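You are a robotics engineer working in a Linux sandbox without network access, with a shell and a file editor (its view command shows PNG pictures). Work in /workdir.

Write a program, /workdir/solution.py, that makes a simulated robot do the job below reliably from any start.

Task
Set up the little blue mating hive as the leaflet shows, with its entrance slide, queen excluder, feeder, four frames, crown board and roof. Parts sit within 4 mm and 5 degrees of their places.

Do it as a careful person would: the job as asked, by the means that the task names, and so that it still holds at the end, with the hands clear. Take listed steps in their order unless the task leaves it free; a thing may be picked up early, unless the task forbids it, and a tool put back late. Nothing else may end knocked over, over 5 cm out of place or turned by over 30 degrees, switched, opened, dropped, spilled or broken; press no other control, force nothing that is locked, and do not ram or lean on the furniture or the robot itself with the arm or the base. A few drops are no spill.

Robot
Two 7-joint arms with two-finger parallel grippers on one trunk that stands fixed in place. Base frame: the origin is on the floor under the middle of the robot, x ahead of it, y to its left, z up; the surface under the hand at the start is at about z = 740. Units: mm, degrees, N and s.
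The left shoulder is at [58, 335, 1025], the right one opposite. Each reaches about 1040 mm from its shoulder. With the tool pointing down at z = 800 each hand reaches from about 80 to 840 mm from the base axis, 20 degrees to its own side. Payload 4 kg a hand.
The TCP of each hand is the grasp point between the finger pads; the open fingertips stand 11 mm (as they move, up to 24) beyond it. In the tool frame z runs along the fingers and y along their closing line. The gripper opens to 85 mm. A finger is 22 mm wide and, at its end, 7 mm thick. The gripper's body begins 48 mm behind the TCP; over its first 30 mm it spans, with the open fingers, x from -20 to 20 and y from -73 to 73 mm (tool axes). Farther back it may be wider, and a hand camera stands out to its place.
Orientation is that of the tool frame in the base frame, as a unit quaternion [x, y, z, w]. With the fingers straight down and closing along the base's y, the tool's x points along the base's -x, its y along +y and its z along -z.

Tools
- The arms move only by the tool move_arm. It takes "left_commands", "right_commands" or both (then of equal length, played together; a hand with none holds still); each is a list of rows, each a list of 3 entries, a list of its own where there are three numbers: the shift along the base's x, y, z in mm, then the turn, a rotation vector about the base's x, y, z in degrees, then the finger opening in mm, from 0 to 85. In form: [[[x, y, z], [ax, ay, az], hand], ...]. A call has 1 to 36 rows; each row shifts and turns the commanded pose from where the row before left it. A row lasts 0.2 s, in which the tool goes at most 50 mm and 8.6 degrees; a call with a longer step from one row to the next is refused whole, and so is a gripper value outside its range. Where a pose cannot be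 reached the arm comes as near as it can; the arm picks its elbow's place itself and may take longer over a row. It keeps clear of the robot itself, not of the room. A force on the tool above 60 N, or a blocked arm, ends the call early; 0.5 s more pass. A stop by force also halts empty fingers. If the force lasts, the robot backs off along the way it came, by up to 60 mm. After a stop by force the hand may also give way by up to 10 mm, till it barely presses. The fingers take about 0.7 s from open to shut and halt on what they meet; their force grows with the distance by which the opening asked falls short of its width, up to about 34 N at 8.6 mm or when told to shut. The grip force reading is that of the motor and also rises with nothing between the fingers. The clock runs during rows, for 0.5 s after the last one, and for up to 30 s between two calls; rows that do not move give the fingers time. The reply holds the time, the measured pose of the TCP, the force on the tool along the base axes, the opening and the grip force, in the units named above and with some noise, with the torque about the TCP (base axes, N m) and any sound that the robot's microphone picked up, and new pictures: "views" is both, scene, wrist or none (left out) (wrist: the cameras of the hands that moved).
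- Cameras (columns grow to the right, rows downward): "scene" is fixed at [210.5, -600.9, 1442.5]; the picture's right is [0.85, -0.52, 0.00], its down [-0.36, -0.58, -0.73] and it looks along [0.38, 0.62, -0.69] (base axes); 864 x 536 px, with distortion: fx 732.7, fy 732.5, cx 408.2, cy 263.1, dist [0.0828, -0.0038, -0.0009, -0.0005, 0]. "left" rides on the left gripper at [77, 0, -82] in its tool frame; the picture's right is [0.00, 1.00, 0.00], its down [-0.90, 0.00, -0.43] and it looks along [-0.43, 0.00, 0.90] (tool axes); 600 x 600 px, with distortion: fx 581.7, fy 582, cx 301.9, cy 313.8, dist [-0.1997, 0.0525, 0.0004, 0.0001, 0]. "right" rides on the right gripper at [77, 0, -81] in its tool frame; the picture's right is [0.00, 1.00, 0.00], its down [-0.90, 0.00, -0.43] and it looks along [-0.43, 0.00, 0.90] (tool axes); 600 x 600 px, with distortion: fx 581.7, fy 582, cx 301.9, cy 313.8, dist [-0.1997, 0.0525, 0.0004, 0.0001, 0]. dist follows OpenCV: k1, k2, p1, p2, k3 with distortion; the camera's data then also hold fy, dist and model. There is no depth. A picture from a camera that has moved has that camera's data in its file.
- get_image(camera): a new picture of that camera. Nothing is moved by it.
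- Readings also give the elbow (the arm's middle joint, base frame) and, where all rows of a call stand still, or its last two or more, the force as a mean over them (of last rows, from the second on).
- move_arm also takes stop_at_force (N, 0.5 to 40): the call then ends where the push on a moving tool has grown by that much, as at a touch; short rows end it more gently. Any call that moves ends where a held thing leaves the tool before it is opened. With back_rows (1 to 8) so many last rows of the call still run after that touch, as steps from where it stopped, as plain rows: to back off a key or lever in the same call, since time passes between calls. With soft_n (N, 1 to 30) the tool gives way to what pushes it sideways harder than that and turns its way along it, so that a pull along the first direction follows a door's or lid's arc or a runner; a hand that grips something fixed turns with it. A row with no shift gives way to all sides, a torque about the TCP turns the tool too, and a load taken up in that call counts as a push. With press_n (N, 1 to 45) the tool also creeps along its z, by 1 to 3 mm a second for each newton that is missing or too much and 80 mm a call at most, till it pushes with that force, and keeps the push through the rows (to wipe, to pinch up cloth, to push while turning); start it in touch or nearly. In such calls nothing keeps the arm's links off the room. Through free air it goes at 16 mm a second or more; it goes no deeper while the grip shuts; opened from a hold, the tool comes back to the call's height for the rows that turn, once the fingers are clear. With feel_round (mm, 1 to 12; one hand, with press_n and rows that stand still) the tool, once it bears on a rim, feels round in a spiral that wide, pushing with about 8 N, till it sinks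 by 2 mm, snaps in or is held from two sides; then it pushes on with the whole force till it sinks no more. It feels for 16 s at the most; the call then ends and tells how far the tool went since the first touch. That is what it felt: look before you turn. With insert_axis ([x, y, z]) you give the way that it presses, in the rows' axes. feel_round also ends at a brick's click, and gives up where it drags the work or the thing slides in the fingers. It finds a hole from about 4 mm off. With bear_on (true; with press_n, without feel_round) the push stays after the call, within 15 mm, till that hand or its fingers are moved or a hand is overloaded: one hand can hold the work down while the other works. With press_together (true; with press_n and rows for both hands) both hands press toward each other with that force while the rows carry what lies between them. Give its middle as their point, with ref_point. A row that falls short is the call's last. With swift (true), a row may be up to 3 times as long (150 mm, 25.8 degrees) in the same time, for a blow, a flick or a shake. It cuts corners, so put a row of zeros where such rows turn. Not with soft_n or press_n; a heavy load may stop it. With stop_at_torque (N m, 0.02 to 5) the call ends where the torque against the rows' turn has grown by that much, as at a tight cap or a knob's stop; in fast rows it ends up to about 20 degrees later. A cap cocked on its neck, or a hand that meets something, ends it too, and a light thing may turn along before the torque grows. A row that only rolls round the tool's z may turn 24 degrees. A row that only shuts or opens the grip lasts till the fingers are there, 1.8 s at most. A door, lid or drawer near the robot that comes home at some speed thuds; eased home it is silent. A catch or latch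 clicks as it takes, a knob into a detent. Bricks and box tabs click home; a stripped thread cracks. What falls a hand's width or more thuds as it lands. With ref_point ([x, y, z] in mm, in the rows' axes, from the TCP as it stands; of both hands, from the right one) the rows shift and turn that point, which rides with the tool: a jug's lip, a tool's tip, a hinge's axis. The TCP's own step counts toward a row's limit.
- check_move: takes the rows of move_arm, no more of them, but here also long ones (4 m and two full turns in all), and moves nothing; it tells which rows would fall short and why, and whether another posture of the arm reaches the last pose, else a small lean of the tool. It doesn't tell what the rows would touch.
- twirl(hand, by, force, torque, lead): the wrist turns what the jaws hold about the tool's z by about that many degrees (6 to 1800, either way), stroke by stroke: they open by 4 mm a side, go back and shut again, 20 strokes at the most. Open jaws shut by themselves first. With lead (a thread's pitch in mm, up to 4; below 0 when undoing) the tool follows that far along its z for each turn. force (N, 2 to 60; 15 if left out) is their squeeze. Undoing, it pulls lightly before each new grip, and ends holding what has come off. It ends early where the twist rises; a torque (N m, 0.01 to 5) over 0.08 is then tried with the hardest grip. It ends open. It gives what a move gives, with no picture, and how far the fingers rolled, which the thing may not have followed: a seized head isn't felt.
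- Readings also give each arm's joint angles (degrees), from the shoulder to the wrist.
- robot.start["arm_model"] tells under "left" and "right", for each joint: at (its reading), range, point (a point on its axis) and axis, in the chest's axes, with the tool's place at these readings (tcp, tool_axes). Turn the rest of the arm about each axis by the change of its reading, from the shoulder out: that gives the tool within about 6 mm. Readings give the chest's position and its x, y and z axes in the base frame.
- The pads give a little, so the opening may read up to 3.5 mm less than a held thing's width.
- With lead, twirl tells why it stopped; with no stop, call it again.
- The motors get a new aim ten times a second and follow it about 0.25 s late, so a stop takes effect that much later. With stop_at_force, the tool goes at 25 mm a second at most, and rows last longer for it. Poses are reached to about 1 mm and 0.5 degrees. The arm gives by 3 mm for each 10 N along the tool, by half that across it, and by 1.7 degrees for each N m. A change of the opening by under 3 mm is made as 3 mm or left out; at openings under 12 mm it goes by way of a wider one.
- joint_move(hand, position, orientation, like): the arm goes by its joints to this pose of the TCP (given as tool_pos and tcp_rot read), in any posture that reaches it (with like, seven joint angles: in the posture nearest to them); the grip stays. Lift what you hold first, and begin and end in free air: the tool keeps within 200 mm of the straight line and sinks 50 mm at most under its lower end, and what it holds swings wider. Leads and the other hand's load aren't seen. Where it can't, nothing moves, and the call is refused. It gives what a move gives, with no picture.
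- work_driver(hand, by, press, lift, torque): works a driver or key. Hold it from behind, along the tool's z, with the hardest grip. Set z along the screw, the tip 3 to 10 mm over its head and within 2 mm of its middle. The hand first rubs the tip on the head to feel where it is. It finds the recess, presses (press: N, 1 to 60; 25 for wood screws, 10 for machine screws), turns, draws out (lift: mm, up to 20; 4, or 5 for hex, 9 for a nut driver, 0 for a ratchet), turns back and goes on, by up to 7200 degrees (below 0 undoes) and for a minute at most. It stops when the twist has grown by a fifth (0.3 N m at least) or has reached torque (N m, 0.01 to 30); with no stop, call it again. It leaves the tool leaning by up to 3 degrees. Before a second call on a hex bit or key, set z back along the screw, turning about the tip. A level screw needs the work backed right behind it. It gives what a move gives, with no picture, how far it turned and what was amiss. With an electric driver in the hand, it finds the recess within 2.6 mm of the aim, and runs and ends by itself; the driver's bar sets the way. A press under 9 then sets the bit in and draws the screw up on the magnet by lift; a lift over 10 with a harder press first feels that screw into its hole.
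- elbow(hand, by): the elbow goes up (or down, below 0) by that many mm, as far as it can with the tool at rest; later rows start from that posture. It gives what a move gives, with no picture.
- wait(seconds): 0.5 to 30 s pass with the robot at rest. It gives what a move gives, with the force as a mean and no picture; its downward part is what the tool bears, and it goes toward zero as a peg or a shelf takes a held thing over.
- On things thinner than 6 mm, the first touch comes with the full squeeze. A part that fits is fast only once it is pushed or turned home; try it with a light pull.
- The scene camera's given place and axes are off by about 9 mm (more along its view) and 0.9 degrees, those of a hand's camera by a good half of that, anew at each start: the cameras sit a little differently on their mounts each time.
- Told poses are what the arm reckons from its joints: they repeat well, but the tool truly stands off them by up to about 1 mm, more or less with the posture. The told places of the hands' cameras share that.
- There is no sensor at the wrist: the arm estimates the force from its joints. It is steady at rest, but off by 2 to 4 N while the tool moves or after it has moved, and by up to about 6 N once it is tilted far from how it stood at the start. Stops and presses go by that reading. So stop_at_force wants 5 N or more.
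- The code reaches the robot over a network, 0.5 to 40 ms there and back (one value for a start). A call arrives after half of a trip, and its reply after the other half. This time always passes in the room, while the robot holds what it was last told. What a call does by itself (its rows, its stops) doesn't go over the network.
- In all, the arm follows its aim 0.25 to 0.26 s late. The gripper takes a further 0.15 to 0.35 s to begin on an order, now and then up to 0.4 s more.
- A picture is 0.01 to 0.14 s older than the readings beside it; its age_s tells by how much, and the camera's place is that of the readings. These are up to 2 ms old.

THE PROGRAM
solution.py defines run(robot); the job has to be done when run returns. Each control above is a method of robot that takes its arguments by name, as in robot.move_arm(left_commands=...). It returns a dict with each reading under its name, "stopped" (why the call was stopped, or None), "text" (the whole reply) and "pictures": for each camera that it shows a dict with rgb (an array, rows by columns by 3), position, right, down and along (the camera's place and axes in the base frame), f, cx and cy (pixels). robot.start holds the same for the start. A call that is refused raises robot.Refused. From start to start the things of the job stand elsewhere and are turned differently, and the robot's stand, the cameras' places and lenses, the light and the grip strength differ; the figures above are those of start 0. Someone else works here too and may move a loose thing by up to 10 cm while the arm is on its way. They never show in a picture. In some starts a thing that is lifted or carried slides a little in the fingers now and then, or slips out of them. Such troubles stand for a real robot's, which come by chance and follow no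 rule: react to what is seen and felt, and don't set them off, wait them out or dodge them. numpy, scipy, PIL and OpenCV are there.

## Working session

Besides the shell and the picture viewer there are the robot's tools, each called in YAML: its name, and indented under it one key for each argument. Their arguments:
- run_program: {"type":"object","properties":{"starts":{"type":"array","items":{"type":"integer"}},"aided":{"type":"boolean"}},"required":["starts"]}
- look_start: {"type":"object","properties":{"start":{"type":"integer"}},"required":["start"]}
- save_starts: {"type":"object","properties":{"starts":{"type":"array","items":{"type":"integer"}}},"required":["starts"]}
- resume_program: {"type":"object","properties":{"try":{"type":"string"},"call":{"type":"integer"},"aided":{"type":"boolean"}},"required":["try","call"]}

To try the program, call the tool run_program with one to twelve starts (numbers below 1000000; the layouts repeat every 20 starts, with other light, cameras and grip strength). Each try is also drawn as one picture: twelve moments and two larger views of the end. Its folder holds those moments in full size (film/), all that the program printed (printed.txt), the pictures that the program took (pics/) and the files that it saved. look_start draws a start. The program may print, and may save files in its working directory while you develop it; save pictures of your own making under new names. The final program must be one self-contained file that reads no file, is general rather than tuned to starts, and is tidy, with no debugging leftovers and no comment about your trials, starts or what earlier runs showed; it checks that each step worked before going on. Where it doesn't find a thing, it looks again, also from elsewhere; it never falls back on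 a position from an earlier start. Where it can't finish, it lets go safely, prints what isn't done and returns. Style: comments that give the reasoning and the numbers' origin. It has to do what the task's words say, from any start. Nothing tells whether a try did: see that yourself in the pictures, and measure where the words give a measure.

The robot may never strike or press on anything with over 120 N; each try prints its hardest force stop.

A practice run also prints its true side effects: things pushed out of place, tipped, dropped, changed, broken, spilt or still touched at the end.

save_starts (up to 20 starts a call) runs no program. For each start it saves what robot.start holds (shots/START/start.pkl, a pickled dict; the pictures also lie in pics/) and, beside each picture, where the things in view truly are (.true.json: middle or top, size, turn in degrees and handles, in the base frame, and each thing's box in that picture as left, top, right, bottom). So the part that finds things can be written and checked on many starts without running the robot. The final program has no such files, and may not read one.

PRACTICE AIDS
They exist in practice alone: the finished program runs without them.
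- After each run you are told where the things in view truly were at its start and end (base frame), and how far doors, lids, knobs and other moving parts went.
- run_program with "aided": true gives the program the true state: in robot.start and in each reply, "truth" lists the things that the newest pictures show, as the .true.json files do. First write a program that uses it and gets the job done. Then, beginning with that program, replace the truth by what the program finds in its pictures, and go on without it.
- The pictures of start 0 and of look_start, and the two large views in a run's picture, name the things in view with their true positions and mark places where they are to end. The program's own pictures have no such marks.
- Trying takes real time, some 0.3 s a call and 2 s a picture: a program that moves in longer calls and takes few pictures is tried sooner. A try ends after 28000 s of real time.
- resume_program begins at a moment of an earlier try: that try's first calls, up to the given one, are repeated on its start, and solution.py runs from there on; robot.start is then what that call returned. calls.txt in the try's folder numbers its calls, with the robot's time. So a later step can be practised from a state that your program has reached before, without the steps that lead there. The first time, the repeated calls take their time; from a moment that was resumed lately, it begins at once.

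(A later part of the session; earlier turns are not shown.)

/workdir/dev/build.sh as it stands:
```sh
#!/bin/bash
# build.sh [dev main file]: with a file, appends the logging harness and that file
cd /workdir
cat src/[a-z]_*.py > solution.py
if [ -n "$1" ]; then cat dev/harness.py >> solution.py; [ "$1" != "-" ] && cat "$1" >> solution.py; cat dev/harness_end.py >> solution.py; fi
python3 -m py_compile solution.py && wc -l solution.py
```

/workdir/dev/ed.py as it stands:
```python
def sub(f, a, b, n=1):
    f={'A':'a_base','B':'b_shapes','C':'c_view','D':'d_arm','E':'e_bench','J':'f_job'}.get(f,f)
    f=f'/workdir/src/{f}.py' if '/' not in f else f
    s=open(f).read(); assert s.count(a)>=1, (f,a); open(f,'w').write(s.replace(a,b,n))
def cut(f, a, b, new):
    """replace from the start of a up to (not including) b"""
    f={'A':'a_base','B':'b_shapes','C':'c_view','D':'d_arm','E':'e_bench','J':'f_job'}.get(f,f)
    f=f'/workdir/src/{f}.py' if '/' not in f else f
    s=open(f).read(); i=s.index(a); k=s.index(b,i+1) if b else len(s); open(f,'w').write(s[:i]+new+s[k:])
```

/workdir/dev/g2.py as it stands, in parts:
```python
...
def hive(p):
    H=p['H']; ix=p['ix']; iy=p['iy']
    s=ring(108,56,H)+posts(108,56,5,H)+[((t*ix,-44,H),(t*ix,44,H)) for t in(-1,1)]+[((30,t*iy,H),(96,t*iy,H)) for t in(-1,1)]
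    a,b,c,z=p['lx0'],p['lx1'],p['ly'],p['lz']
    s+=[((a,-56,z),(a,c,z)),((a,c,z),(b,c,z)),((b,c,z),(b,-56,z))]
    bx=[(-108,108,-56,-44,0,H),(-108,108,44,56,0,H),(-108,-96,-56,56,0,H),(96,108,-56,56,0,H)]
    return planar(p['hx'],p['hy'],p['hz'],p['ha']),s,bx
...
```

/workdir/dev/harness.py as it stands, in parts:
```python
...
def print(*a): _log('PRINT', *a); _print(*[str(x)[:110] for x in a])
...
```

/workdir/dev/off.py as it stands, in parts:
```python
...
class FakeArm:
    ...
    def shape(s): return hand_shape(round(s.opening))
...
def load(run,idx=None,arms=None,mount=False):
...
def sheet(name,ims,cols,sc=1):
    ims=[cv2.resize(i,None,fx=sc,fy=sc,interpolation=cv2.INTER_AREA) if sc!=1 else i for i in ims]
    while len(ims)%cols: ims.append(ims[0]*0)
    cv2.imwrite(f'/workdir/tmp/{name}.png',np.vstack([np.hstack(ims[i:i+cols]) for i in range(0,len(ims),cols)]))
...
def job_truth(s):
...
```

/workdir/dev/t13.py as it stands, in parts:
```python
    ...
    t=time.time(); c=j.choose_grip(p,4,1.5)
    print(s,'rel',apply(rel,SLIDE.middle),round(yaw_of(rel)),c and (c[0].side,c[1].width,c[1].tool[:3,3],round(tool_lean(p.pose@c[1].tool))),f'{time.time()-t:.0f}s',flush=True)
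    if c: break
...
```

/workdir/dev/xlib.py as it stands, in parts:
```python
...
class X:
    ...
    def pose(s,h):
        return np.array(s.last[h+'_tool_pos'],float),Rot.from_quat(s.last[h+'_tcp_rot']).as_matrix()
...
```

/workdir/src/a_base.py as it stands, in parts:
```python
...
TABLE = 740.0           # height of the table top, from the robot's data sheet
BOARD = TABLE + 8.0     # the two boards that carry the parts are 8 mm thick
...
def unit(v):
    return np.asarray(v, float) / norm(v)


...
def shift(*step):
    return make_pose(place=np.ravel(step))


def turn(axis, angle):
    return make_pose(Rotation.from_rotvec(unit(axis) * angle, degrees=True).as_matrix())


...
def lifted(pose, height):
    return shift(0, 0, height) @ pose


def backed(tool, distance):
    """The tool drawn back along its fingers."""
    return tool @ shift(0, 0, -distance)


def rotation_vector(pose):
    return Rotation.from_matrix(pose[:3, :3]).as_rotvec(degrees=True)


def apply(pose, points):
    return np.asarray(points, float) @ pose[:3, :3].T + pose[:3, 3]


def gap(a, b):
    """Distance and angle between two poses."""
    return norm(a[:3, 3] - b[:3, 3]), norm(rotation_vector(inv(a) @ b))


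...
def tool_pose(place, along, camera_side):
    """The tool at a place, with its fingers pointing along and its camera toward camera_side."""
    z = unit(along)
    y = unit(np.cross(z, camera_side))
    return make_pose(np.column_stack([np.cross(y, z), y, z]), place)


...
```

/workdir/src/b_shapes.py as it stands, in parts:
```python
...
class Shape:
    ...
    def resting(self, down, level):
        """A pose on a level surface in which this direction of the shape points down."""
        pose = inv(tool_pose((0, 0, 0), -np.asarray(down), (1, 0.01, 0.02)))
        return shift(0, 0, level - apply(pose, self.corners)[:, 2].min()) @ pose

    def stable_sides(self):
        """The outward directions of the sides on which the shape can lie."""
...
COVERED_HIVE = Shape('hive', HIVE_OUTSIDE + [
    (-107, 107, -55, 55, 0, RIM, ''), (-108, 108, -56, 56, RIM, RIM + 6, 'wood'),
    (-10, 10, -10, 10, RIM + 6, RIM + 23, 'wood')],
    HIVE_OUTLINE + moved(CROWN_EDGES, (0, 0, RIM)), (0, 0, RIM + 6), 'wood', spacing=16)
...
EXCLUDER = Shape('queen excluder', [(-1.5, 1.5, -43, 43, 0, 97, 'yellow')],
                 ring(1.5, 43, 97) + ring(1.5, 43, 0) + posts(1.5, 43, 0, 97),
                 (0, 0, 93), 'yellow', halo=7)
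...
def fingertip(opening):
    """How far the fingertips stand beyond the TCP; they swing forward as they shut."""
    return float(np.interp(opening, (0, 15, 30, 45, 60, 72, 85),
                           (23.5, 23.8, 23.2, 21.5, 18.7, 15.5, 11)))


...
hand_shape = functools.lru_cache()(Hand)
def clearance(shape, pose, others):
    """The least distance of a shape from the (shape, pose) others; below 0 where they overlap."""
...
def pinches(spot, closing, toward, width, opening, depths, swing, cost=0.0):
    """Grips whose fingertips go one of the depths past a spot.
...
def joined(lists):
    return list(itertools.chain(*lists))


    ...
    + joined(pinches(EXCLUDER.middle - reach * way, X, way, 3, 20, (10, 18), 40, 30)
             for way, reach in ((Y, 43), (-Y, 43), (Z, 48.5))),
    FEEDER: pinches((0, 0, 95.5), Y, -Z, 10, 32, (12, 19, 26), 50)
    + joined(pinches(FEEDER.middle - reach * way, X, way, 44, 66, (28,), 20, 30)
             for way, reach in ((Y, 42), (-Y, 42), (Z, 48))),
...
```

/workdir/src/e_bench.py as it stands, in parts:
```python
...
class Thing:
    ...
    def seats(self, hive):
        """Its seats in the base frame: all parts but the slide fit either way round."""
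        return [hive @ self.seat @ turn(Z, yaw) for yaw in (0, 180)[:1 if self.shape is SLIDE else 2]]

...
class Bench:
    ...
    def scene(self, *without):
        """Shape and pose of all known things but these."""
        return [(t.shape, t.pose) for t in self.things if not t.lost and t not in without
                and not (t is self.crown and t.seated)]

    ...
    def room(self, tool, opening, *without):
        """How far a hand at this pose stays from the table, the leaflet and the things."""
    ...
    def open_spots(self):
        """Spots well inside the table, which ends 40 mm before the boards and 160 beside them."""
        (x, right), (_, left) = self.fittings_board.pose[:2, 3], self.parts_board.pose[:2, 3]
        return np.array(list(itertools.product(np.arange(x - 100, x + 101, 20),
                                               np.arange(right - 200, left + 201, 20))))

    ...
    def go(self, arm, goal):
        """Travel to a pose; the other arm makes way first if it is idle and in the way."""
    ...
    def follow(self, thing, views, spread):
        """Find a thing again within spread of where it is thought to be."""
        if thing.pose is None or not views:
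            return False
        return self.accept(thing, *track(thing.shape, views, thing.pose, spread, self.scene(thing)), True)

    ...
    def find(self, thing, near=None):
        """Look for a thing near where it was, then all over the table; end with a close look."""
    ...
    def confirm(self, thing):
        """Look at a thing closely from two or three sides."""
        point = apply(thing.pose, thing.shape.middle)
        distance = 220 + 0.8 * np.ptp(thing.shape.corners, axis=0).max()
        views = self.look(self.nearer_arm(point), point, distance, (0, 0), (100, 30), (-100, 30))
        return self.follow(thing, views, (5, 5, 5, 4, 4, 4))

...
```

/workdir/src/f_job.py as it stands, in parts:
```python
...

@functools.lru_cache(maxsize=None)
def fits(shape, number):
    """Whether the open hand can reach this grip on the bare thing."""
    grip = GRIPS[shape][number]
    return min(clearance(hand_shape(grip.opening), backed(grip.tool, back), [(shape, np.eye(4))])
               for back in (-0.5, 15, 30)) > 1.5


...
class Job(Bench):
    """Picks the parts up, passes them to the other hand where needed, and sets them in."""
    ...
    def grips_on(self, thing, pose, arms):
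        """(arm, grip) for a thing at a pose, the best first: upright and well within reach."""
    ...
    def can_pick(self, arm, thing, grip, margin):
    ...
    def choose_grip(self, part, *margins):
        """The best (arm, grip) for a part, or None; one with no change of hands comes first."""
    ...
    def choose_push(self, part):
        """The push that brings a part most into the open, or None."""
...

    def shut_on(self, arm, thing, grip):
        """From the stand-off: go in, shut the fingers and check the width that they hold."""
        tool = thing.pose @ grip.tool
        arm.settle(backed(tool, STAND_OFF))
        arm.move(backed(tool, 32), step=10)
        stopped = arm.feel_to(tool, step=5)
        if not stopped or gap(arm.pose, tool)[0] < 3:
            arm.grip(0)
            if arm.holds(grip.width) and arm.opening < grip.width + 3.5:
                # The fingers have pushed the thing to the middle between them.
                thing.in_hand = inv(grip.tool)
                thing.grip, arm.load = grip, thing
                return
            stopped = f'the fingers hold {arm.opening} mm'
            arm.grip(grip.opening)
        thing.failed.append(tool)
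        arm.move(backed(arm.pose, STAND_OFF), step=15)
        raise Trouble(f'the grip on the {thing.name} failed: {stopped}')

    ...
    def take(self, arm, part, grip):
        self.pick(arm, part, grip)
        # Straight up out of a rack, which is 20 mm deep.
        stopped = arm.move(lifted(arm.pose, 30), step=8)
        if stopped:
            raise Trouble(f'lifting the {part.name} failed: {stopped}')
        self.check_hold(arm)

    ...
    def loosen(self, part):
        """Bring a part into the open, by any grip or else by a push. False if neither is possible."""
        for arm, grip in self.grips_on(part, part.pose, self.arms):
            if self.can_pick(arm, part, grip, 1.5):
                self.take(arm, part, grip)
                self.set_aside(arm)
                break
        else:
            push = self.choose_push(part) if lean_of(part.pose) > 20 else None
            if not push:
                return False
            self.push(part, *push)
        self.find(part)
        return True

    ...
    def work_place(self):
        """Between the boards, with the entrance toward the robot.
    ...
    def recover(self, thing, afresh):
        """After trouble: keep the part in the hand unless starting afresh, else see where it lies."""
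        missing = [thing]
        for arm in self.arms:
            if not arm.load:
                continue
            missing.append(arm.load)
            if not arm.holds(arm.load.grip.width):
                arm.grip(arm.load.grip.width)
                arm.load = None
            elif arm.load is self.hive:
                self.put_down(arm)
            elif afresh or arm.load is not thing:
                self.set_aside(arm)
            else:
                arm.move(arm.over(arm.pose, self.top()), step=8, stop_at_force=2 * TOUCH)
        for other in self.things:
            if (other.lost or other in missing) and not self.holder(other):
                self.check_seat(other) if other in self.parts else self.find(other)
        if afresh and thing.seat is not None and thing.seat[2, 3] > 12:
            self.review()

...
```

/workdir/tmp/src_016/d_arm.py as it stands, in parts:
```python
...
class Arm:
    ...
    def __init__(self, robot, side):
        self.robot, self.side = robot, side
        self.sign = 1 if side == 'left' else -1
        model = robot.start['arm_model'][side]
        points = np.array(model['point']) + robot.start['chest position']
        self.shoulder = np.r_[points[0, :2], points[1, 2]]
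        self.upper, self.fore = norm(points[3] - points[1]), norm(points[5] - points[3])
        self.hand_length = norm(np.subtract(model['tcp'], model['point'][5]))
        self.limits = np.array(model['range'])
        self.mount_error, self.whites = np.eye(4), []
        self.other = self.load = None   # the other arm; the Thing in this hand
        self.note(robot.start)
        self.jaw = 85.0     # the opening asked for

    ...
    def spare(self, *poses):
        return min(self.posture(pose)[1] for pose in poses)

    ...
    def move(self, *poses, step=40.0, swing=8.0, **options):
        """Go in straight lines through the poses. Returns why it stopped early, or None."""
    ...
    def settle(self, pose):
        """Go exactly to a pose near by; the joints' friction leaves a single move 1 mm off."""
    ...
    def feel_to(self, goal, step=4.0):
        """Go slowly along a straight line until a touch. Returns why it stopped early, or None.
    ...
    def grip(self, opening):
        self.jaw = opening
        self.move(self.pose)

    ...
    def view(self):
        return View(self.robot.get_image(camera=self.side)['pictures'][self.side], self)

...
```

run_program:
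  starts: [9]
  aided: true

```text
start 9: the program ran to its end; ended at 201 s after 64 calls; force stops 0; side effects: none; picture: runs/017_start9/film.png
truly, at the start (base frame, mm): mating hive middle [552.0, -106.0, 801.0], turned -159.0 degrees; entrance slide middle [513.0, -395.0, 752.0], turned 67.0 degrees; queen excluder middle [614.0, -477.0, 796.0], turned -89.0 degrees; fondant feeder middle [498.0, -312.0, 796.0], turned 47.0 degrees; foundation frame middle [611.0, -266.0, 792.0], turned -89.0 degrees; foundation frame middle [611.0, -316.0, 792.0], turned -89.0 degrees; foundation frame middle [612.0, -366.0, 792.0], turned -89.0 degrees; foundation frame middle [613.0, -416.0, 792.0], turned -89.0 degrees; crown board middle [453.0, 241.0, 759.0], turned -96.0 degrees; hive roof middle [609.0, 226.0, 781.0], turned -96.0 degrees; mating hive fittings board middle [547.0, -372.0, 758.0], turned -89.0 degrees; mating hive parts board middle [537.0, 233.0, 744.0], turned -96.0 degrees; mating hive leaflet middle [867.0, -80.0, 873.0], turned -107.0 degrees
truly, at the end (base frame, mm): mating hive middle [552.0, -106.0, 801.0], turned -159.0 degrees; entrance slide middle [513.0, -395.0, 752.0], turned 67.0 degrees; queen excluder middle [531.0, -611.0, 741.0], turned -90.0 degrees; fondant feeder middle [498.0, -312.0, 796.0], turned 47.0 degrees; foundation frame middle [611.0, -266.0, 792.0], turned -89.0 degrees; foundation frame middle [611.0, -316.0, 792.0], turned -89.0 degrees; foundation frame middle [612.0, -366.0, 792.0], turned -89.0 degrees; foundation frame middle [613.0, -416.0, 792.0], turned -89.0 degrees; crown board middle [453.0, 241.0, 759.0], turned -96.0 degrees; hive roof middle [609.0, 226.0, 781.0],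 turned -96.0 degrees; mating hive fittings board middle [547.0, -372.0, 758.0], turned -89.0 degrees; mating hive parts board middle [537.0, 233.0, 744.0], turned -96.0 degrees
calls 64 (530.4 -562.5 741.8 y-55.0 l89.9)
```

```bash
cd /workdir; tail -12 runs/017_start9/log.txt | cut -c1-200; tail -3 runs/017_start9/calls.txt | cut -c1-200; cat > dev/mkstate.py <<'E'
import pickle,sys,base64
print("STATE = pickle.loads(__import__('base64').b64decode(%r))" % base64.b64encode(open(sys.argv[1],'rb').read()))
print('''
def restore(robot):
    job = Job(robot)
    for t, p in zip(job.things, STATE['poses']): t.pose, t.lost = p, False
    for a, m, w in zip(job.arms, STATE['mounts'], STATE['whites']): a.mount_error, a.whites = m, w
    return job
''')
E
python3 dev/mkstate.py runs/017_start9/state.pkl > dev/m_excl2.py; cat >> dev/m_excl2.py <<'E'
def _run(robot):
    job = restore(robot); ex, arm = job.excluder, job.right
    def say(w): print(w, arm.pose[:3,3], 'F', arm.force, 'open', arm.opening)
    for variant in ('straight', 'rolled'):
        mid = apply(ex.pose, EXCLUDER.middle); mid[2] = TABLE
        cands = [tool_pose(mid + fingertip(85) * Z, -Z, s * ex.pose[:3, 2]) for s in (1, -1)]
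        tool = max(cands, key=arm.spare)
        arm.jaw = 85.0
        job.go(arm, backed(tool, 50)); arm.settle(backed(tool, 50))
        job.follow(ex, [arm.view()], (0.3, 4, 4, 3, 0.1, 0.1))
        mid = apply(ex.pose, EXCLUDER.middle); mid[2] = TABLE
        tool = min([tool_pose(mid + fingertip(85) * Z, -Z, s * ex.pose[:3, 2]) for s in (1, -1)], key=lambda t: gap(t, tool)[1])
        if variant == 'straight':
            arm.settle(backed(tool, 8)); say('over')
            print(arm.feel_to(backed(tool, -3), step=2)); say('touch'); arm.view()
            for k in range(3):
                arm.move(backed(arm.pose, -3), step=1); say('press')
            arm.view()
        else:
            pivot = shift(0, 42.6, fingertip(85))
            def rolled(a, y, up): return lifted(tool @ shift(0, y, 0) @ pivot @ turn(X, a) @ inv(pivot), up)
            arm.settle(rolled(4, 4, 8)); say('over')
            print(arm.feel_to(rolled(4, 4, -3), step=2)); say('touch')
            h = arm.pose[2, 3] - rolled(4, 4, 0)[2, 3]; print('h', h)
            arm.move(rolled(4, 4, h + 2)); say('eased')
            arm.move(rolled(4, -4, h + 2), step=1); say('pushed'); arm.view()
            arm.move(rolled(1, -4.5, h + 1), step=1, swing=1); say('levelled')
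            for k in range(3):
                arm.move(rolled(0, -4.5, h - 2.5 * k - 1), step=1, swing=1); say('press')
            arm.view()
        arm.move(backed(arm.pose, 4), step=1); say('eased')
        arm.grip(0); say('shut')
        arm.move(lifted(arm.pose, 25), step=4); say('lifted'); arm.view()
        if arm.opening > 70: arm.move(lifted(arm.pose, -22), step=4)
        arm.grip(85); arm.move(lifted(arm.pose, 30)); say('end')
        job.confirm(ex)
E
dev/build.sh dev/m_excl2.py
```

```text
[37 118s]     OK  roof (607.8 226.6 746.8 y84.5 l0.1) 0.99/0.91  v15 survey
[37 118s]     OK  crown board (450.9 241.3 746.8 y84.6 l0.5) 0.98/1.00  v15 survey
[37 118s]     OK  parts board (535.5 233.2 738.8 y-95.4 l0.1) 0.91/0.96  v15 survey
[37 118s] choose_grip queen excluder right grip[15] w3 at [ 0.   0.  90.6] z[0.0, 0.0, -1.0] lean 1 0.1cpu
[39 134s]     OK  queen excluder (614.3 -475.9 747.6 y-89.0 l1.3) 0.87/0.47 moved [-0.3 -0.5 -0.3] [0.1 0.  0. ] v16 last_look
[47 142s] shut_on queen excluder opening 2.8 F[1.1 0.2 1.7] 0.0cpu
[52 150s] find queen excluder
[58 160s]     no  queen excluder (530.6 -563.8 742.0 y-91.7 l28.5) 0.56/0.79 moved [ -4.    3.4 -15.1] [-5.5 14.9 -2.2] v19 find
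[58 160s]     OK  queen excluder (530.5 -562.5 742.3 y-22.2 l89.9) 0.98/0.94 moved [ -5.3   3.4 -15.1] [ 0.3 76.7 -1. ] v19 find
[64 201s]     OK  queen excluder (530.4 -562.5 741.8 y-55.0 l89.9) 0.92/0.97 moved [ 0.5 -0.1 -0. ] [ 0.  -0.  -0.1] v22 confirm
[64 201s] STATE
[64 201s] PRINT calls 64 (530.4 -562.5 741.8 y-55.0 l89.9)
62 194.1 s get_image
63 201.1 s move_arm
64 201.1 s get_image
1982 solution.py
```

resume_program:
  try: "017_start9"
  call: 64
  aided: true

```text
start 9: the program crashed; ended at 201 s after 0 calls; force stops 0; side effects: none; picture: runs/018_start9/film.png
truly, at the start (base frame, mm): mating hive middle [552.0, -106.0, 801.0], turned -159.0 degrees; entrance slide middle [513.0, -395.0, 752.0], turned 67.0 degrees; queen excluder middle [614.0, -477.0, 796.0], turned -89.0 degrees; fondant feeder middle [498.0, -312.0, 796.0], turned 47.0 degrees; foundation frame middle [611.0, -266.0, 792.0], turned -89.0 degrees; foundation frame middle [611.0, -316.0, 792.0], turned -89.0 degrees; foundation frame middle [612.0, -366.0, 792.0], turned -89.0 degrees; foundation frame middle [613.0, -416.0, 792.0], turned -89.0 degrees; crown board middle [453.0, 241.0, 759.0], turned -96.0 degrees; hive roof middle [609.0, 226.0, 781.0], turned -96.0 degrees; mating hive fittings board middle [547.0, -372.0, 758.0], turned -89.0 degrees; mating hive parts board middle [537.0, 233.0, 744.0], turned -96.0 degrees; mating hive leaflet middle [867.0, -80.0, 873.0], turned -107.0 degrees
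truly, at the end (base frame, mm): mating hive middle [552.0, -106.0, 801.0], turned -159.0 degrees; entrance slide middle [513.0, -395.0, 752.0], turned 67.0 degrees; queen excluder middle [531.0, -611.0, 741.0], turned -90.0 degrees; fondant feeder middle [498.0, -312.0, 796.0], turned 47.0 degrees; foundation frame middle [611.0, -266.0, 792.0], turned -89.0 degrees; foundation frame middle [611.0, -316.0, 792.0], turned -89.0 degrees; foundation frame middle [612.0, -366.0, 792.0], turned -89.0 degrees; foundation frame middle [613.0, -416.0, 792.0], turned -89.0 degrees; crown board middle [453.0, 241.0, 759.0], turned -96.0 degrees; hive roof middle [609.0, 226.0, 781.0], turned -96.0 degrees; mating hive fittings board middle [547.0, -372.0, 758.0], turned -89.0 degrees; mating hive parts board middle [537.0, 233.0, 744.0], turned -96.0 degrees
Traceback (most recent call last):
  File "solution.py", line 1935, in run
    _rng = np.random.default_rng(int(abs(robot.start['pictures']['scene']['rgb'][::7, ::7].astype(int).sum())))
                                         ~~~~~~~~~~~~~~~~~~~~~~~^^^^^^^^^
KeyError: 'scene'
```

```bash
cd /workdir; python3 - <<'E'
import sys; sys.path.insert(0,'dev')
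from ed import *
sub('/workdir/dev/harness.py',"robot.start['pictures']['scene']['rgb'][::7, ::7].astype(int).sum())))","sum(p['rgb'][::7, ::7].astype(int).sum() for p in robot.start['pictures'].values()))))")
import pickle
s=pickle.load(open('shots/9/start.pkl','rb'))
base={k:s[k] for k in ('arm_model','chest position')}
sub('/workdir/dev/m_excl2.py',"    job = Job(robot)\n",f"    print(list(robot.start))\n    for k, v in {base!r}.items(): robot.start.setdefault(k, v)\n    if 'left_tool_pos' not in robot.start: robot.start.update({{k: v for k, v in robot.wait(seconds=0.5).items() if k not in robot.start}})\n    job = Job(robot)\n")
sub('/workdir/dev/mkstate.py',"    job = Job(robot)\n",f"    for k, v in {base!r}.items(): robot.start.setdefault(k, v)\n    if 'left_tool_pos' not in robot.start: robot.start.update({{k: v for k, v in robot.wait(seconds=0.5).items() if k not in robot.start}})\n    job = Job(robot)\n")
E
dev/build.sh dev/m_excl2.py
```

```text
1985 solution.py
```

resume_program:
  try: "017_start9"
  call: 64
  aided: true

```text
start 9: the program ran to its end; ended at 284 s after 59 calls; force stops 0; side effects: hive excluder is still touched; picture: runs/019_start9/film.png
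truly, at the start (base frame, mm): mating hive middle [552.0, -106.0, 801.0], turned -159.0 degrees; entrance slide middle [513.0, -395.0, 752.0], turned 67.0 degrees; queen excluder middle [614.0, -477.0, 796.0], turned -89.0 degrees; fondant feeder middle [498.0, -312.0, 796.0], turned 47.0 degrees; foundation frame middle [611.0, -266.0, 792.0], turned -89.0 degrees; foundation frame middle [611.0, -316.0, 792.0], turned -89.0 degrees; foundation frame middle [612.0, -366.0, 792.0], turned -89.0 degrees; foundation frame middle [613.0, -416.0, 792.0], turned -89.0 degrees; crown board middle [453.0, 241.0, 759.0], turned -96.0 degrees; hive roof middle [609.0, 226.0, 781.0], turned -96.0 degrees; mating hive fittings board middle [547.0, -372.0, 758.0], turned -89.0 degrees; mating hive parts board middle [537.0, 233.0, 744.0], turned -96.0 degrees; mating hive leaflet middle [867.0, -80.0, 873.0], turned -107.0 degrees
truly, at the end (base frame, mm): mating hive middle [552.0, -106.0, 801.0], turned -159.0 degrees; entrance slide middle [513.0, -395.0, 752.0], turned 67.0 degrees; queen excluder middle [486.0, -662.0, 914.0], turned 48.0 degrees; fondant feeder middle [498.0, -312.0, 796.0], turned 47.0 degrees; foundation frame middle [611.0, -266.0, 792.0], turned -89.0 degrees; foundation frame middle [611.0, -316.0, 792.0], turned -89.0 degrees; foundation frame middle [612.0, -366.0, 792.0], turned -89.0 degrees; foundation frame middle [613.0, -416.0, 792.0], turned -89.0 degrees; crown board middle [453.0, 241.0, 759.0], turned -96.0 degrees; hive roof middle [609.0, 226.0, 781.0], turned -96.0 degrees; mating hive fittings board middle [547.0, -372.0, 758.0], turned -89.0 degrees; mating hive parts board middle [537.0, 233.0, 744.0], turned -96.0 degrees
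['stopped', 'text', 'time', 'left_tool_pos', 'left_tcp_rot', 'left_force', 'left_moment', 'left_opening', 'lef
over [ 530.9 -610.5  759.1] F [-1.6  1.1  0.1] open 85.2
None
touch [ 531.7 -610.6  751.6] F [-1.2  0.9  7.5] open 85.6
press [ 531.7 -610.7  751.5] F [-1.5  1.7 11.9] open 85.6
press [ 531.8 -610.7  751.2] F [-2.6  2.4 17. ] open 85.6
press [ 531.8 -610.8  751.2] F [-3.9  3.2 20.7] open 86.0
eased [ 531.9 -610.8  751.2] F [-0.7  2.4 13.6] open 86.0
shut [ 532.  -611.   751.5] F [-1.3  1.8 13. ] open 86.0
lifted [ 531.1 -611.   768.5] F [-1.5  0.9  0.5] open 86.0
end [ 531.  -610.3  776. ] F [-0.4  1.1  0.5] open 85.2
over [ 525.7 -611.3  761.5] F [0.  1.3 0.3] open 85.2
None
touch [ 524.1 -611.   753.8] F [-0.3  2.3  6.2] open 85.2
h -0.14483033435783454
eased [ 524. -611.  754.] F [-1.5  1.1  2.2] open 85.2
pushed [ 533.8 -610.7  755.9] F [-1.3 -0.2  1.1] open 85.2
levelled [ 533.6 -611.1  753.7] F [ 0.1 -0.1  4.5] open 85.6
press [ 534.4 -610.7  751.8] F [-0.4 -0.1  7.3] open 85.6
press [ 534.4 -610.9  751.2] F [-1.8  0.3 15.1] open 86.0
press [ 534.5 -611.   750.9] F [-5.7  3.9 25.6] open 86.0
eased [ 534.5 -611.1  750.9] F [-3.5  2.7 19.1] open 86.0
shut [ 534.5 -611.1  751. ] F [-3.9  2.7 19.3] open 86.0
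lifted [ 534.2 -609.6  766.5] F [-1.8  1.2 -1.7] open 86.0
end [ 534.1 -610.3  774. ] F [0.1 0.1 0.8] open 86.0
```

```bash
cd /workdir/dev; grep -v STOP ../runs/019_start9/log.txt | grep -v PRINT | cut -c1-170; python3 - <<'E'
from off import *
vs,_=load('019_start9',None,mount=True)
print(len(vs))
sheet('a',[v.raw[...,::-1] for v in vs[:4]+vs[7:11]],4,0.7)
E
```

```text
[6 207s]     OK  queen excluder (530.6 -562.1 741.6 y-57.5 l89.8) 0.76/0.99 moved [ 0.2  0.2 -0.4] [ 0.1 -0.1  0. ] v0 _run
[18 222s] SHORT right [-0.9  0.  -8. ] [-18.4, 51.2, 22.6, 84.6, -23.8, 49.0, -40.4] (array([-30.7,  49.3,   0. ,  83.3,   0.2,  47.7, -59.1]), np.float64(35.677671289767
[22 226s] SHORT right [ 0.   0.8 -5.7] [-18.0, 50.3, 22.9, 84.9, -23.6, 49.3, -40.7] (array([-30.8,  48.9,   0. ,  83. ,   0. ,  48.5, -58.8]), np.float64(36.529148185522
[28 240s]     OK  queen excluder (529.4 -562.7 741.6 y-52.2 l89.9) 0.91/0.97 moved [-0.1 -1.1  0.6] [ 0.   0.1 -0. ] v6 confirm
[33 245s]     OK  queen excluder (529.6 -562.2 741.7 y-34.7 l89.9) 0.77/0.99 moved [-0.   0.2 -0.5] [ 0.   0.1 -0. ] v7 _run
[45 261s] SHORT right [ 0.3 -0.3  6. ] [-19.4, 52.9, 20.0, 84.2, -22.0, 46.6, -42.4] (array([-30.6,  52.4,   0. ,  83.8,   0. ,  43.8, -59.2]), np.float64(31.771547973901
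[49 265s] SHORT right [-0.3  1.5 -9.5] [-19.6, 51.1, 20.1, 84.5, -21.8, 48.0, -42.3] (array([-30.7,  49.4,   0. ,  83.3,  -0.1,  47.2, -59.1]), np.float64(35.193023747288
[51 267s] SHORT right [ 0.2 -0.9  6.5] [-19.6, 52.9, 19.9, 84.2, -22.1, 46.9, -42.4] (array([-30.8,  52.3,   0. ,  84.3,  -0.8,  43.2, -58.3]), np.float64(31.204228108382
[53 269s] SHORT right [-0.6  0.7 -6.9] [-19.4, 50.2, 20.4, 84.8, -21.6, 48.2, -42.5] (array([-30.7,  49. ,   0. ,  83. ,  -0.1,  48. , -59.1]), np.float64(35.991925921759
[59 284s]     no  queen excluder (534.7 -572.4 732.4 y-95.5 l85.9) 0.27/0.63 moved [ 9.3  5.1 10.2] [ 0.4 -4.  -0.5] v13 confirm
14
```

View /workdir/tmp/a.png

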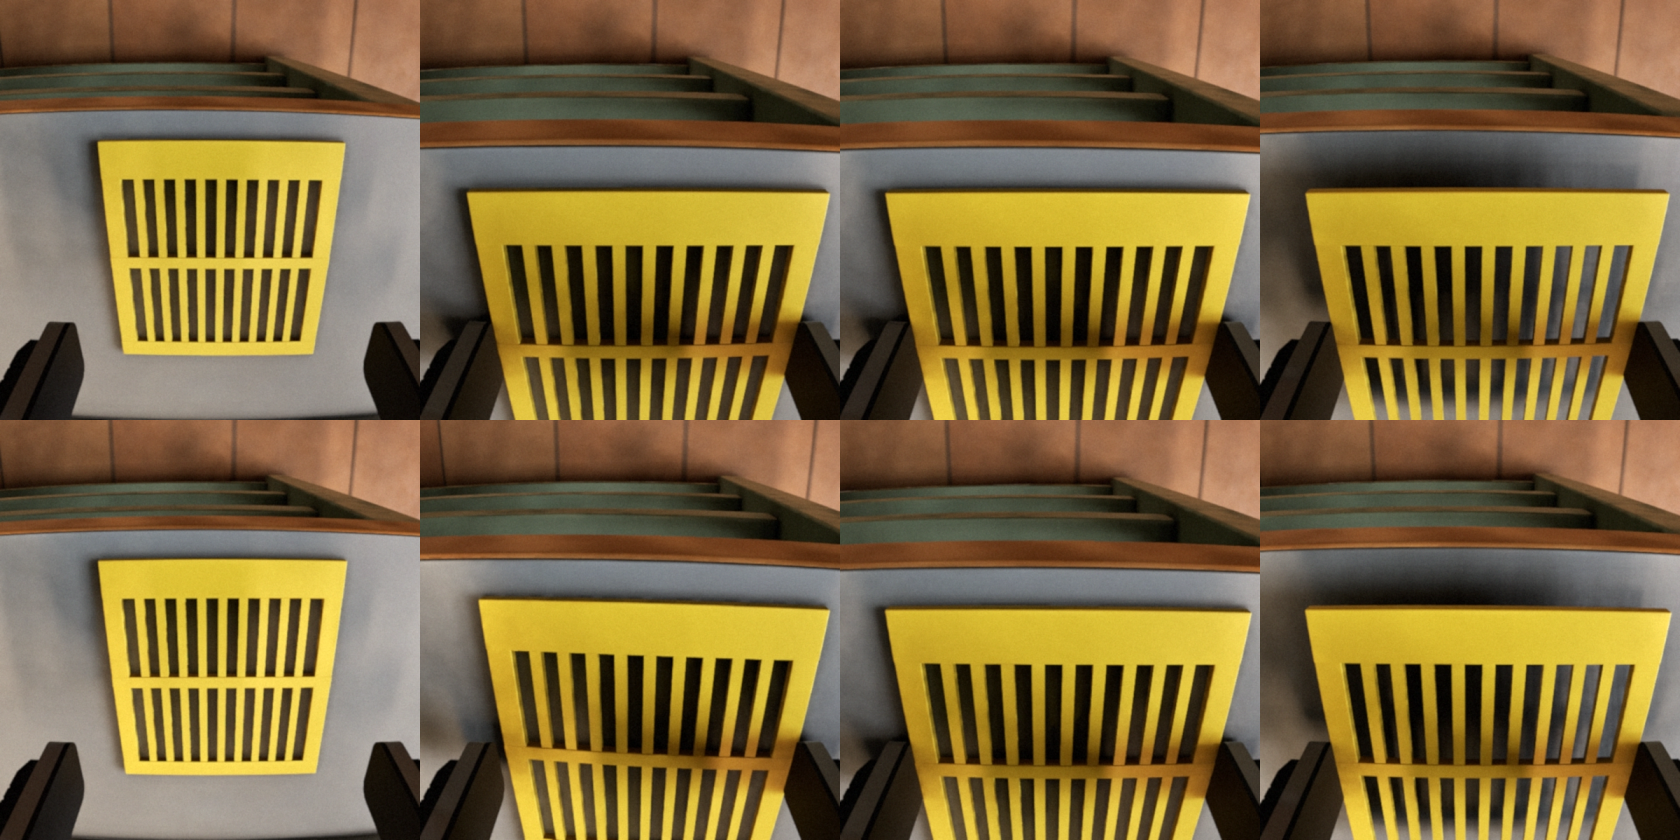

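```bash
cd /workdir/dev; python3 - <<'E'
from ed import *
sub('B','''             for way, reach in ((Y, 43), (-Y, 43), (Z, 48.5))),''','''             for way, reach in ((Y, 43), (-Y, 43), (Z, 48.5)))
    + joined(pinches((1.5 * s, 0, z), Y, -s * X, 86, 85, (0.3,), 0, 70 + abs(z - 48))
             for s in (-1, 1) for z in (48, 33, 63, 18, 78)),''')
sub('J','''    return min(clearance(hand_shape(grip.opening), backed(grip.tool, back), [(shape, np.eye(4))])
               for back in (-0.5, 15, 30)) > 1.5''','''    return wedges(grip) or all(
        clearance(hand_shape(grip.opening), backed(grip.tool, back), [(shape, np.eye(4))]) > 1.5
        for back in (-0.5, 15, 30))''')
sub('J','''@functools.lru_cache(maxsize=None)
def fits(''','''def wedges(grip):
    """An excluder that lies flat can only be taken by its edges, 1 mm wider than the open fingers."""
    return grip.width > grip.opening


@functools.lru_cache(maxsize=None)
def fits(''')
sub('J','''        stopped = arm.feel_to(tool, step=5)
        if not stopped or gap''','''        stopped = self.wedge_on(arm, tool) if wedges(grip) else arm.feel_to(tool, step=5)
        if not stopped or gap''')
sub('J','''    def shut_on(self''','''    def wedge_on(self, arm, tool):
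        """One finger goes down beside the excluder and nudges it; the other is then pressed down
        over its far edge, and the pads give. The arm yields 3 mm for each 10 N."""
        tip = shift(0, 42.5, fingertip(85))
        steps = [tool @ shift(0, aside, down) @ tip @ turn(X, roll) @ inv(tip) for aside, down, roll in (
            (3, -10, 4), (3, 2.2, 4), (-3, 2.2, 4), (-3, 2.2, 0), (-3, 9, 0), (-3, 2.7, 0))]
        stopped = arm.feel_to(steps[0])
        if not stopped:
            arm.feel_to(steps[1], step=2)
            arm.move(*steps[1:], step=1.5, swing=1)
        return stopped

    def shut_on(self''')
sub('J','''            if self.can_pick(arm, part, grip, 1.5):
                self.take(arm, part, grip)
                self.set_aside''','''            if not wedges(grip) and self.can_pick(arm, part, grip, 1.5):
                self.take(arm, part, grip)
                self.set_aside''')
sub('J','''elif afresh or arm.load is not thing:''','''elif arm.load is not thing or (afresh and not wedges(thing.grip)):''')
sub('E','np.arange(right - 200, left + 201, 20)','np.arange(right - 190, left + 191, 20)')
E
cat > t30.py <<'E'
from off import *
import sys
rng=np.random.default_rng(int(sys.argv[1]))
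for name in sys.argv[2:]:
  for k in range(12):
    s=int(rng.integers(20)); j=job_truth(s); j.hive.pose=j.work_place()
    part=dict(slide=j.slide,excluder=j.excluder,feeder=j.feeder,frame=j.frames[1],crown=j.crown,roof=j.roof)[name]
    for p in j.parts[:j.parts.index(part)]: p.pose=p.seats(j.hive.pose)[0]; p.seated=True
    if j.crown.seated: j.hive.shape=COVERED_HIVE
    sides=part.shape.stable_sides(); 
    if name in('excluder','frame','crown'): sides=[d for d in sides if abs(d[0 if name!='crown' else 2])>0.8]
    b=j.fittings_board.pose[:3,3]
    while True:
        d=sides[rng.integers(len(sides))]; 
        xy=(b[0]+rng.uniform(-130,110), rng.uniform(b[1]-150,j.hive.pose[1,3]+100) if name not in('crown','roof') else j.hive.pose[1,3]+rng.uniform(0,400))
        ok=False
        for level in (TABLE,BOARD):
            r=turn(Z,rng.uniform(0,360))@part.shape.resting(d,level); part.pose=shift(*(xy-apply(r,part.shape.middle)[:2]),0)@r
            c=clearance(part.shape,lifted(part.pose,0.5),j.scene(part))
            if c>0 and (level==TABLE or c<1): ok=True; break
        if ok: break
    out=f'{name} s{s} down {d.round(1)} at {np.round(xy-b[:2])} hive {j.hive.pose[:2,3]-b[:2]} lv{level-TABLE:.0f}:'
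    t=time.time()
    for n in range(4):
        c=j.choose_grip(part,4,1.5)
        if c: out+=f' GRIP {c[0].side} w{c[1].width}'; break
        g=next(((a,g) for a,g in j.grips_on(part,part.pose,j.arms) if not wedges(g) and j.can_pick(a,part,g,1.5)),None)
        if g: out+=f' ASIDE {g[0].side} w{g[1].width}'; break
        r=j.choose_push(part)
        if not r: out+=' graze' if j.choose_grip(part,-2) else ' NONE'; break
        w=(r[2]-r[1])[:3,3]; out+=f' push {w[:2].round()}'; part.pose=shift(w-4*unit(w))@part.pose
    print(out,f'{time.time()-t:.0f}s',flush=True)
E
(timeout 560 python3 t30.py 1 excluder frame crown > ../tmp/o1.txt 2>&1 &  timeout 560 python3 t30.py 2 feeder slide > ../tmp/o2.txt 2>&1; wait); cat ../tmp/o1.txt ../tmp/o2.txt
```

```text
excluder s9 down [ 1. -0. -0.] at [101. 265.] hive [-15.  322.5] lv0: GRIP right w86 0s
excluder s19 down [ 1. -0. -0.] at [-81.  14.] hive [-22.  327.5] lv8: GRIP right w86 0s
excluder s2 down [-1. -0. -0.] at [103. 268.] hive [-15. 290.] lv8: GRIP right w86 1s
excluder s11 down [-1. -0. -0.] at [-78.  68.] hive [-15. 275.] lv8: NONE 1s
excluder s2 down [ 1. -0. -0.] at [  71. -120.] hive [-15. 290.] lv8: NONE 2s
excluder s11 down [ 1. -0. -0.] at [ 97. 272.] hive [-15. 275.] lv0: NONE 8s
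excluder s13 down [-1. -0. -0.] at [-122. -130.] hive [-15. 294.] lv8: GRIP right w86 0s
excluder s19 down [ 1. -0. -0.] at [ 93. 347.] hive [-22.  327.5] lv0: NONE 8s
excluder s6 down [ 1. -0. -0.] at [107. 346.] hive [-15.  298.5] lv0: GRIP left w86 1s
excluder s4 down [-1. -0. -0.] at [-121.  130.] hive [-15. 297.] lv8: graze 1s
excluder s0 down [-1. -0. -0.] at [108. 252.] hive [-15.  323.5] lv0: GRIP left w86 0s
excluder s16 down [ 1. -0. -0.] at [-113.  184.] hive [ 25. 275.] lv8: GRIP left w86 0s
frame s7 down [ 1.  0. -0.] at [-77. 101.] hive [-15.  277.5] lv8: GRIP right w76 2s
frame s4 down [ 1.  0. -0.] at [ -67. -143.] hive [-15. 297.] lv8: push [-27. -47.] GRIP right w76 3s
frame s8 down [ 1.  0. -0.] at [-33.  44.] hive [-15.  274.5] lv8: GRIP right w76 2s
frame s16 down [-1.  0. -0.] at [-105.  358.] hive [ 25. 275.] lv0: push [-6. 23.] GRIP right w76 3s
frame s11 down [-1.  0. -0.] at [-116. -134.] hive [-15. 275.] lv8: GRIP right w76 2s
frame s19 down [-1.  0. -0.] at [-100. -147.] hive [-22.  327.5] lv8: GRIP right w76 2s
frame s10 down [-1.  0. -0.] at [-110.   51.] hive [-69.  297.5] lv8: GRIP right w76 1s
frame s6 down [-1.  0. -0.] at [-58.  40.] hive [-15.  298.5] lv8: GRIP right w76 2s
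frame s13 down [ 1.  0. -0.] at [-129.   54.] hive [-15. 294.] lv8: GRIP left w76 2s
frame s11 down [ 1.  0. -0.] at [-120. -122.] hive [-15. 275.] lv8: push [  0. -64.] GRIP right w76 2s
frame s12 down [ 1.  0. -0.] at [-114.  105.] hive [-15. 309.] lv8: GRIP left w76 2s
frame s3 down [-1.  0. -0.] at [-80.  20.] hive [-15.  284.5] lv8: GRIP right w76 2s
crown s13 down [0. 0. 1.] at [-119.  645.] hive [-15. 294.] lv8: push [34.  0.] NONE 1s
crown s8 down [0. 0. 1.] at [-127.  512.] hive [-15.  274.5] lv8: push [34.  0.] NONE 0s
crown s1 down [0. 0. 1.] at [-102.  648.] hive [-15.  281.5] lv8: NONE 0s
crown s6 down [0. 0. 1.] at [-104.  590.] hive [-15.  298.5] lv8: NONE 0s
crown s3 down [-0. -0. -1.] at [-124.  506.] hive [-15.  284.5] lv8: GRIP right w22 0s
crown s4 down [0. 0. 1.] at [-118.  548.] hive [-15. 297.] lv8: push [ 7. 12.] NONE 0s
crown s3 down [0. 0. 1.] at [-91. 617.] hive [-15.  284.5] lv8: NONE 0s
crown s13 down [0. 0. 1.] at [-39. 575.] hive [-15. 294.] lv8: NONE 0s
crown s14 down [0. 0. 1.] at [-97. 576.] hive [-15. 320.] lv8: NONE 0s
crown s17 down [0. 0. 1.] at [-120.  523.] hive [ 57. 304.] lv0: push [  0. -94.] push [ -7. -12.] NONE 1s
crown s1 down [0. 0. 1.] at [-107.  561.] hive [-15.  281.5] lv8: NONE 0s
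crown s0 down [0. 0. 1.] at [-116.  650.] hive [-15.  323.5] lv8: NONE 0s
feeder s16 down [0. 0. 1.] at [ -85. -121.] hive [ 25. 275.] lv8: GRIP right w44 1s
feeder s14 down [-1.  0.  0.] at [-94.  97.] hive [-15. 320.] lv8: GRIP left w10 0s
feeder s11 down [-1.  0.  0.] at [102. 209.] hive [-15. 275.] lv0: push [  4. -14.] NONE 88s
feeder s12 down [ 0. -0. -1.] at [-47. 136.] hive [-15. 309.] lv8: GRIP right w10 0s
feeder s3 down [0. 0. 1.] at [ -54. -124.] hive [-15.  284.5] lv8: GRIP right w44 1s
feeder s15 down [-0.  1. -0.] at [-128.  -73.] hive [ 22. 270.] lv8: GRIP right w44 1s
feeder s15 down [ 0. -0. -1.] at [-86.  87.] hive [ 22. 270.] lv8: GRIP right w10 0s
feeder s18 down [ 0. -1. -0.] at [104. 182.] hive [-15. 298.] lv0: push [23.  6.] GRIP right w44 2s
feeder s8 down [0. 0. 1.] at [ 82. 143.] hive [-15.  274.5] lv8: push [94.  0.] GRIP right w44 21s
feeder s0 down [1. 0. 0.] at [-68.  92.] hive [-15.  323.5] lv8: GRIP left w10 0s
feeder s1 down [1. 0. 0.] at [-93. 125.] hive [-15.  281.5] lv8: GRIP right w10 0s
feeder s11 down [-1.  0.  0.] at [-62. 106.] hive [-15. 275.] lv8: push [  7. -12.] NONE 59s
slide s19 down [ 0.8 -0.5  0. ] at [-45. -40.] hive [-22.  327.5] lv8: ASIDE right w2.2 4s
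slide s18 down [-0.8 -0.5 -0. ] at [107. 378.] hive [-15. 298.] lv0: push [14.  0.] NONE 14s
slide s11 down [ 0.8 -0.5  0. ] at [ 19. 109.] hive [-15. 275.] lv8: NONE 14s
slide s0 down [-0.8 -0.5 -0. ] at [-20.   9.] hive [-15.  323.5] lv8: push [  0. -84.] GRIP right w2.2 22s
slide s2 down [-0. -0.  1.] at [-116.    6.] hive [-15. 290.] lv8: GRIP right w2.2 1s
slide s19 down [-0. -0.  1.] at [-87.  24.] hive [-22.  327.5] lv8: GRIP right w2.2 1s
slide s12 down [-0. -0.  1.] at [-5. -6.] hive [-15. 309.] lv8: NONE 34s
slide s8 down [-0. -0.  1.] at [ 65. 331.] hive [-15.  274.5] lv0: NONE 32s
slide s3 down [-0.8 -0.5 -0. ] at [-42. -20.] hive [-15.  284.5] lv8: GRIP left w2.2 1s
slide s11 down [-0.8 -0.5 -0. ] at [-108.  233.] hive [-15. 275.] lv0: graze 12s
slide s7 down [0. 1. 0.] at [ 81. 336.] hive [-15.  277.5] lv0: NONE 14s
slide s17 down [-0. -0.  1.] at [ -83. -121.] hive [ 57. 304.] lv8: GRIP right w2.2 1s
```

```bash
cd /workdir; grep -c wedge src/f_job.py; python3 dev/mkstate.py runs/017_start9/state.pkl > dev/m_excl2.py; cat >> dev/m_excl2.py <<'E'
def _run(robot):
    job = restore(robot); arm = job.right
    def say(w): print(w, arm.pose[:3,3], 'F', arm.force, 'open', arm.opening)
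    b = job.fittings_board.pose
    for part, way in ((job.excluder, (0, 45, 0)), (job.slide, (-60, 10, 0)), (job.slide, (-10, -20, 0))):
        c = apply(part.pose, part.shape.skin.mean(0)); hand = hand_shape(0)
        cands = []
        for h in range(0, 360, 30):
            tool = tool_pose(c, -Z, turn(Z, h)[:3, 0])
            up = next(u for u in range(0, 200) if clearance(hand, lifted(tool, u), [(part.shape, part.pose)]) > 0 and u > 20)
            tool = lifted(tool, up)
            cands.append((min(job.room(tool, 0, part), 10) + min(arm.spare(tool), 30) / 10, tool))
        tool = max(cands, key=lambda c: c[0])[1]
        arm.grip(0); job.go(arm, backed(tool, 50))
        print(arm.feel_to(backed(tool, -4), step=5)); say('touch')
        before = apply(part.pose, part.shape.middle); p0 = part.pose
        print(arm.move(shift(way) @ arm.pose, step=5, press_n=6)); say('dragged')
        arm.move(backed(arm.pose, 50), step=12)
        part.pose = shift(way) @ part.pose
        job.find(part)
        print(part.name, 'asked', way, 'moved', apply(part.pose, part.shape.middle) - before, rotation_vector(part.pose @ inv(p0)))
E
dev/build.sh dev/m_excl2.py
```

```text
7
1989 solution.py
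```

resume_program:
  try: "017_start9"
  call: 64
  aided: true

```text
start 9: the program ran to its end; ended at 393 s after 69 calls; force stops 0; side effects: none; picture: runs/020_start9/film.png
truly, at the start (base frame, mm): mating hive middle [552.0, -106.0, 801.0], turned -159.0 degrees; entrance slide middle [513.0, -395.0, 752.0], turned 67.0 degrees; queen excluder middle [614.0, -477.0, 796.0], turned -89.0 degrees; fondant feeder middle [498.0, -312.0, 796.0], turned 47.0 degrees; foundation frame middle [611.0, -266.0, 792.0], turned -89.0 degrees; foundation frame middle [611.0, -316.0, 792.0], turned -89.0 degrees; foundation frame middle [612.0, -366.0, 792.0], turned -89.0 degrees; foundation frame middle [613.0, -416.0, 792.0], turned -89.0 degrees; crown board middle [453.0, 241.0, 759.0], turned -96.0 degrees; hive roof middle [609.0, 226.0, 781.0], turned -96.0 degrees; mating hive fittings board middle [547.0, -372.0, 758.0], turned -89.0 degrees; mating hive parts board middle [537.0, 233.0, 744.0], turned -96.0 degrees; mating hive leaflet middle [867.0, -80.0, 873.0], turned -107.0 degrees
truly, at the end (base frame, mm): mating hive middle [552.0, -106.0, 801.0], turned -159.0 degrees; entrance slide middle [512.0, -396.0, 752.0], turned 72.0 degrees; queen excluder middle [532.0, -569.0, 741.0], turned -89.0 degrees; fondant feeder middle [485.0, -300.0, 796.0], turned 35.0 degrees; foundation frame middle [611.0, -266.0, 792.0], turned -89.0 degrees; foundation frame middle [611.0, -316.0, 792.0], turned -89.0 degrees; foundation frame middle [612.0, -366.0, 792.0], turned -89.0 degrees; foundation frame middle [613.0, -416.0, 792.0], turned -89.0 degrees; crown board middle [453.0, 241.0, 759.0], turned -96.0 degrees; hive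 roof middle [609.0, 226.0, 781.0], turned -96.0 degrees; mating hive fittings board middle [547.0, -372.0, 758.0], turned -89.0 degrees; mating hive parts board middle [537.0, 233.0, 744.0], turned -96.0 degrees
stopped in row 4 (right hand): the force on the tool changed by as much as was asked; the commanded pose now l
touch [ 531.1 -611.5  766.9] F [-1.2  0.8  1.2] open 0.0
None
dragged [ 531.3 -568.   766.9] F [-0.4 -2.2  6. ] open 0.0
queen excluder asked (0, 45, 0) moved [ 0.7 42.   0.2] [ 0.  -0.   0.6]
None
touch [ 514.7 -395.3  791.7] F [ 0.3 -0.5  4.6] open 0.0
it fell short
dragged [ 454.5 -385.4  771.8] F [0.1 0.4 0.9] open 0.0
entrance slide asked (-60, 10, 0) moved [-0.   0.   0.2] [ 0.6 -0.1  0.1]
None
touch [ 515.1 -395.3  791.9] F [-2.  -1.5  3.3] open 0.0
None
dragged [ 505.2 -415.6  788. ] F [0.1 0.5 1.5] open 0.0
entrance slide asked (-10, -20, 0) moved [-0.2 -1.3 -0.1] [0.1 0.  4.7]
```

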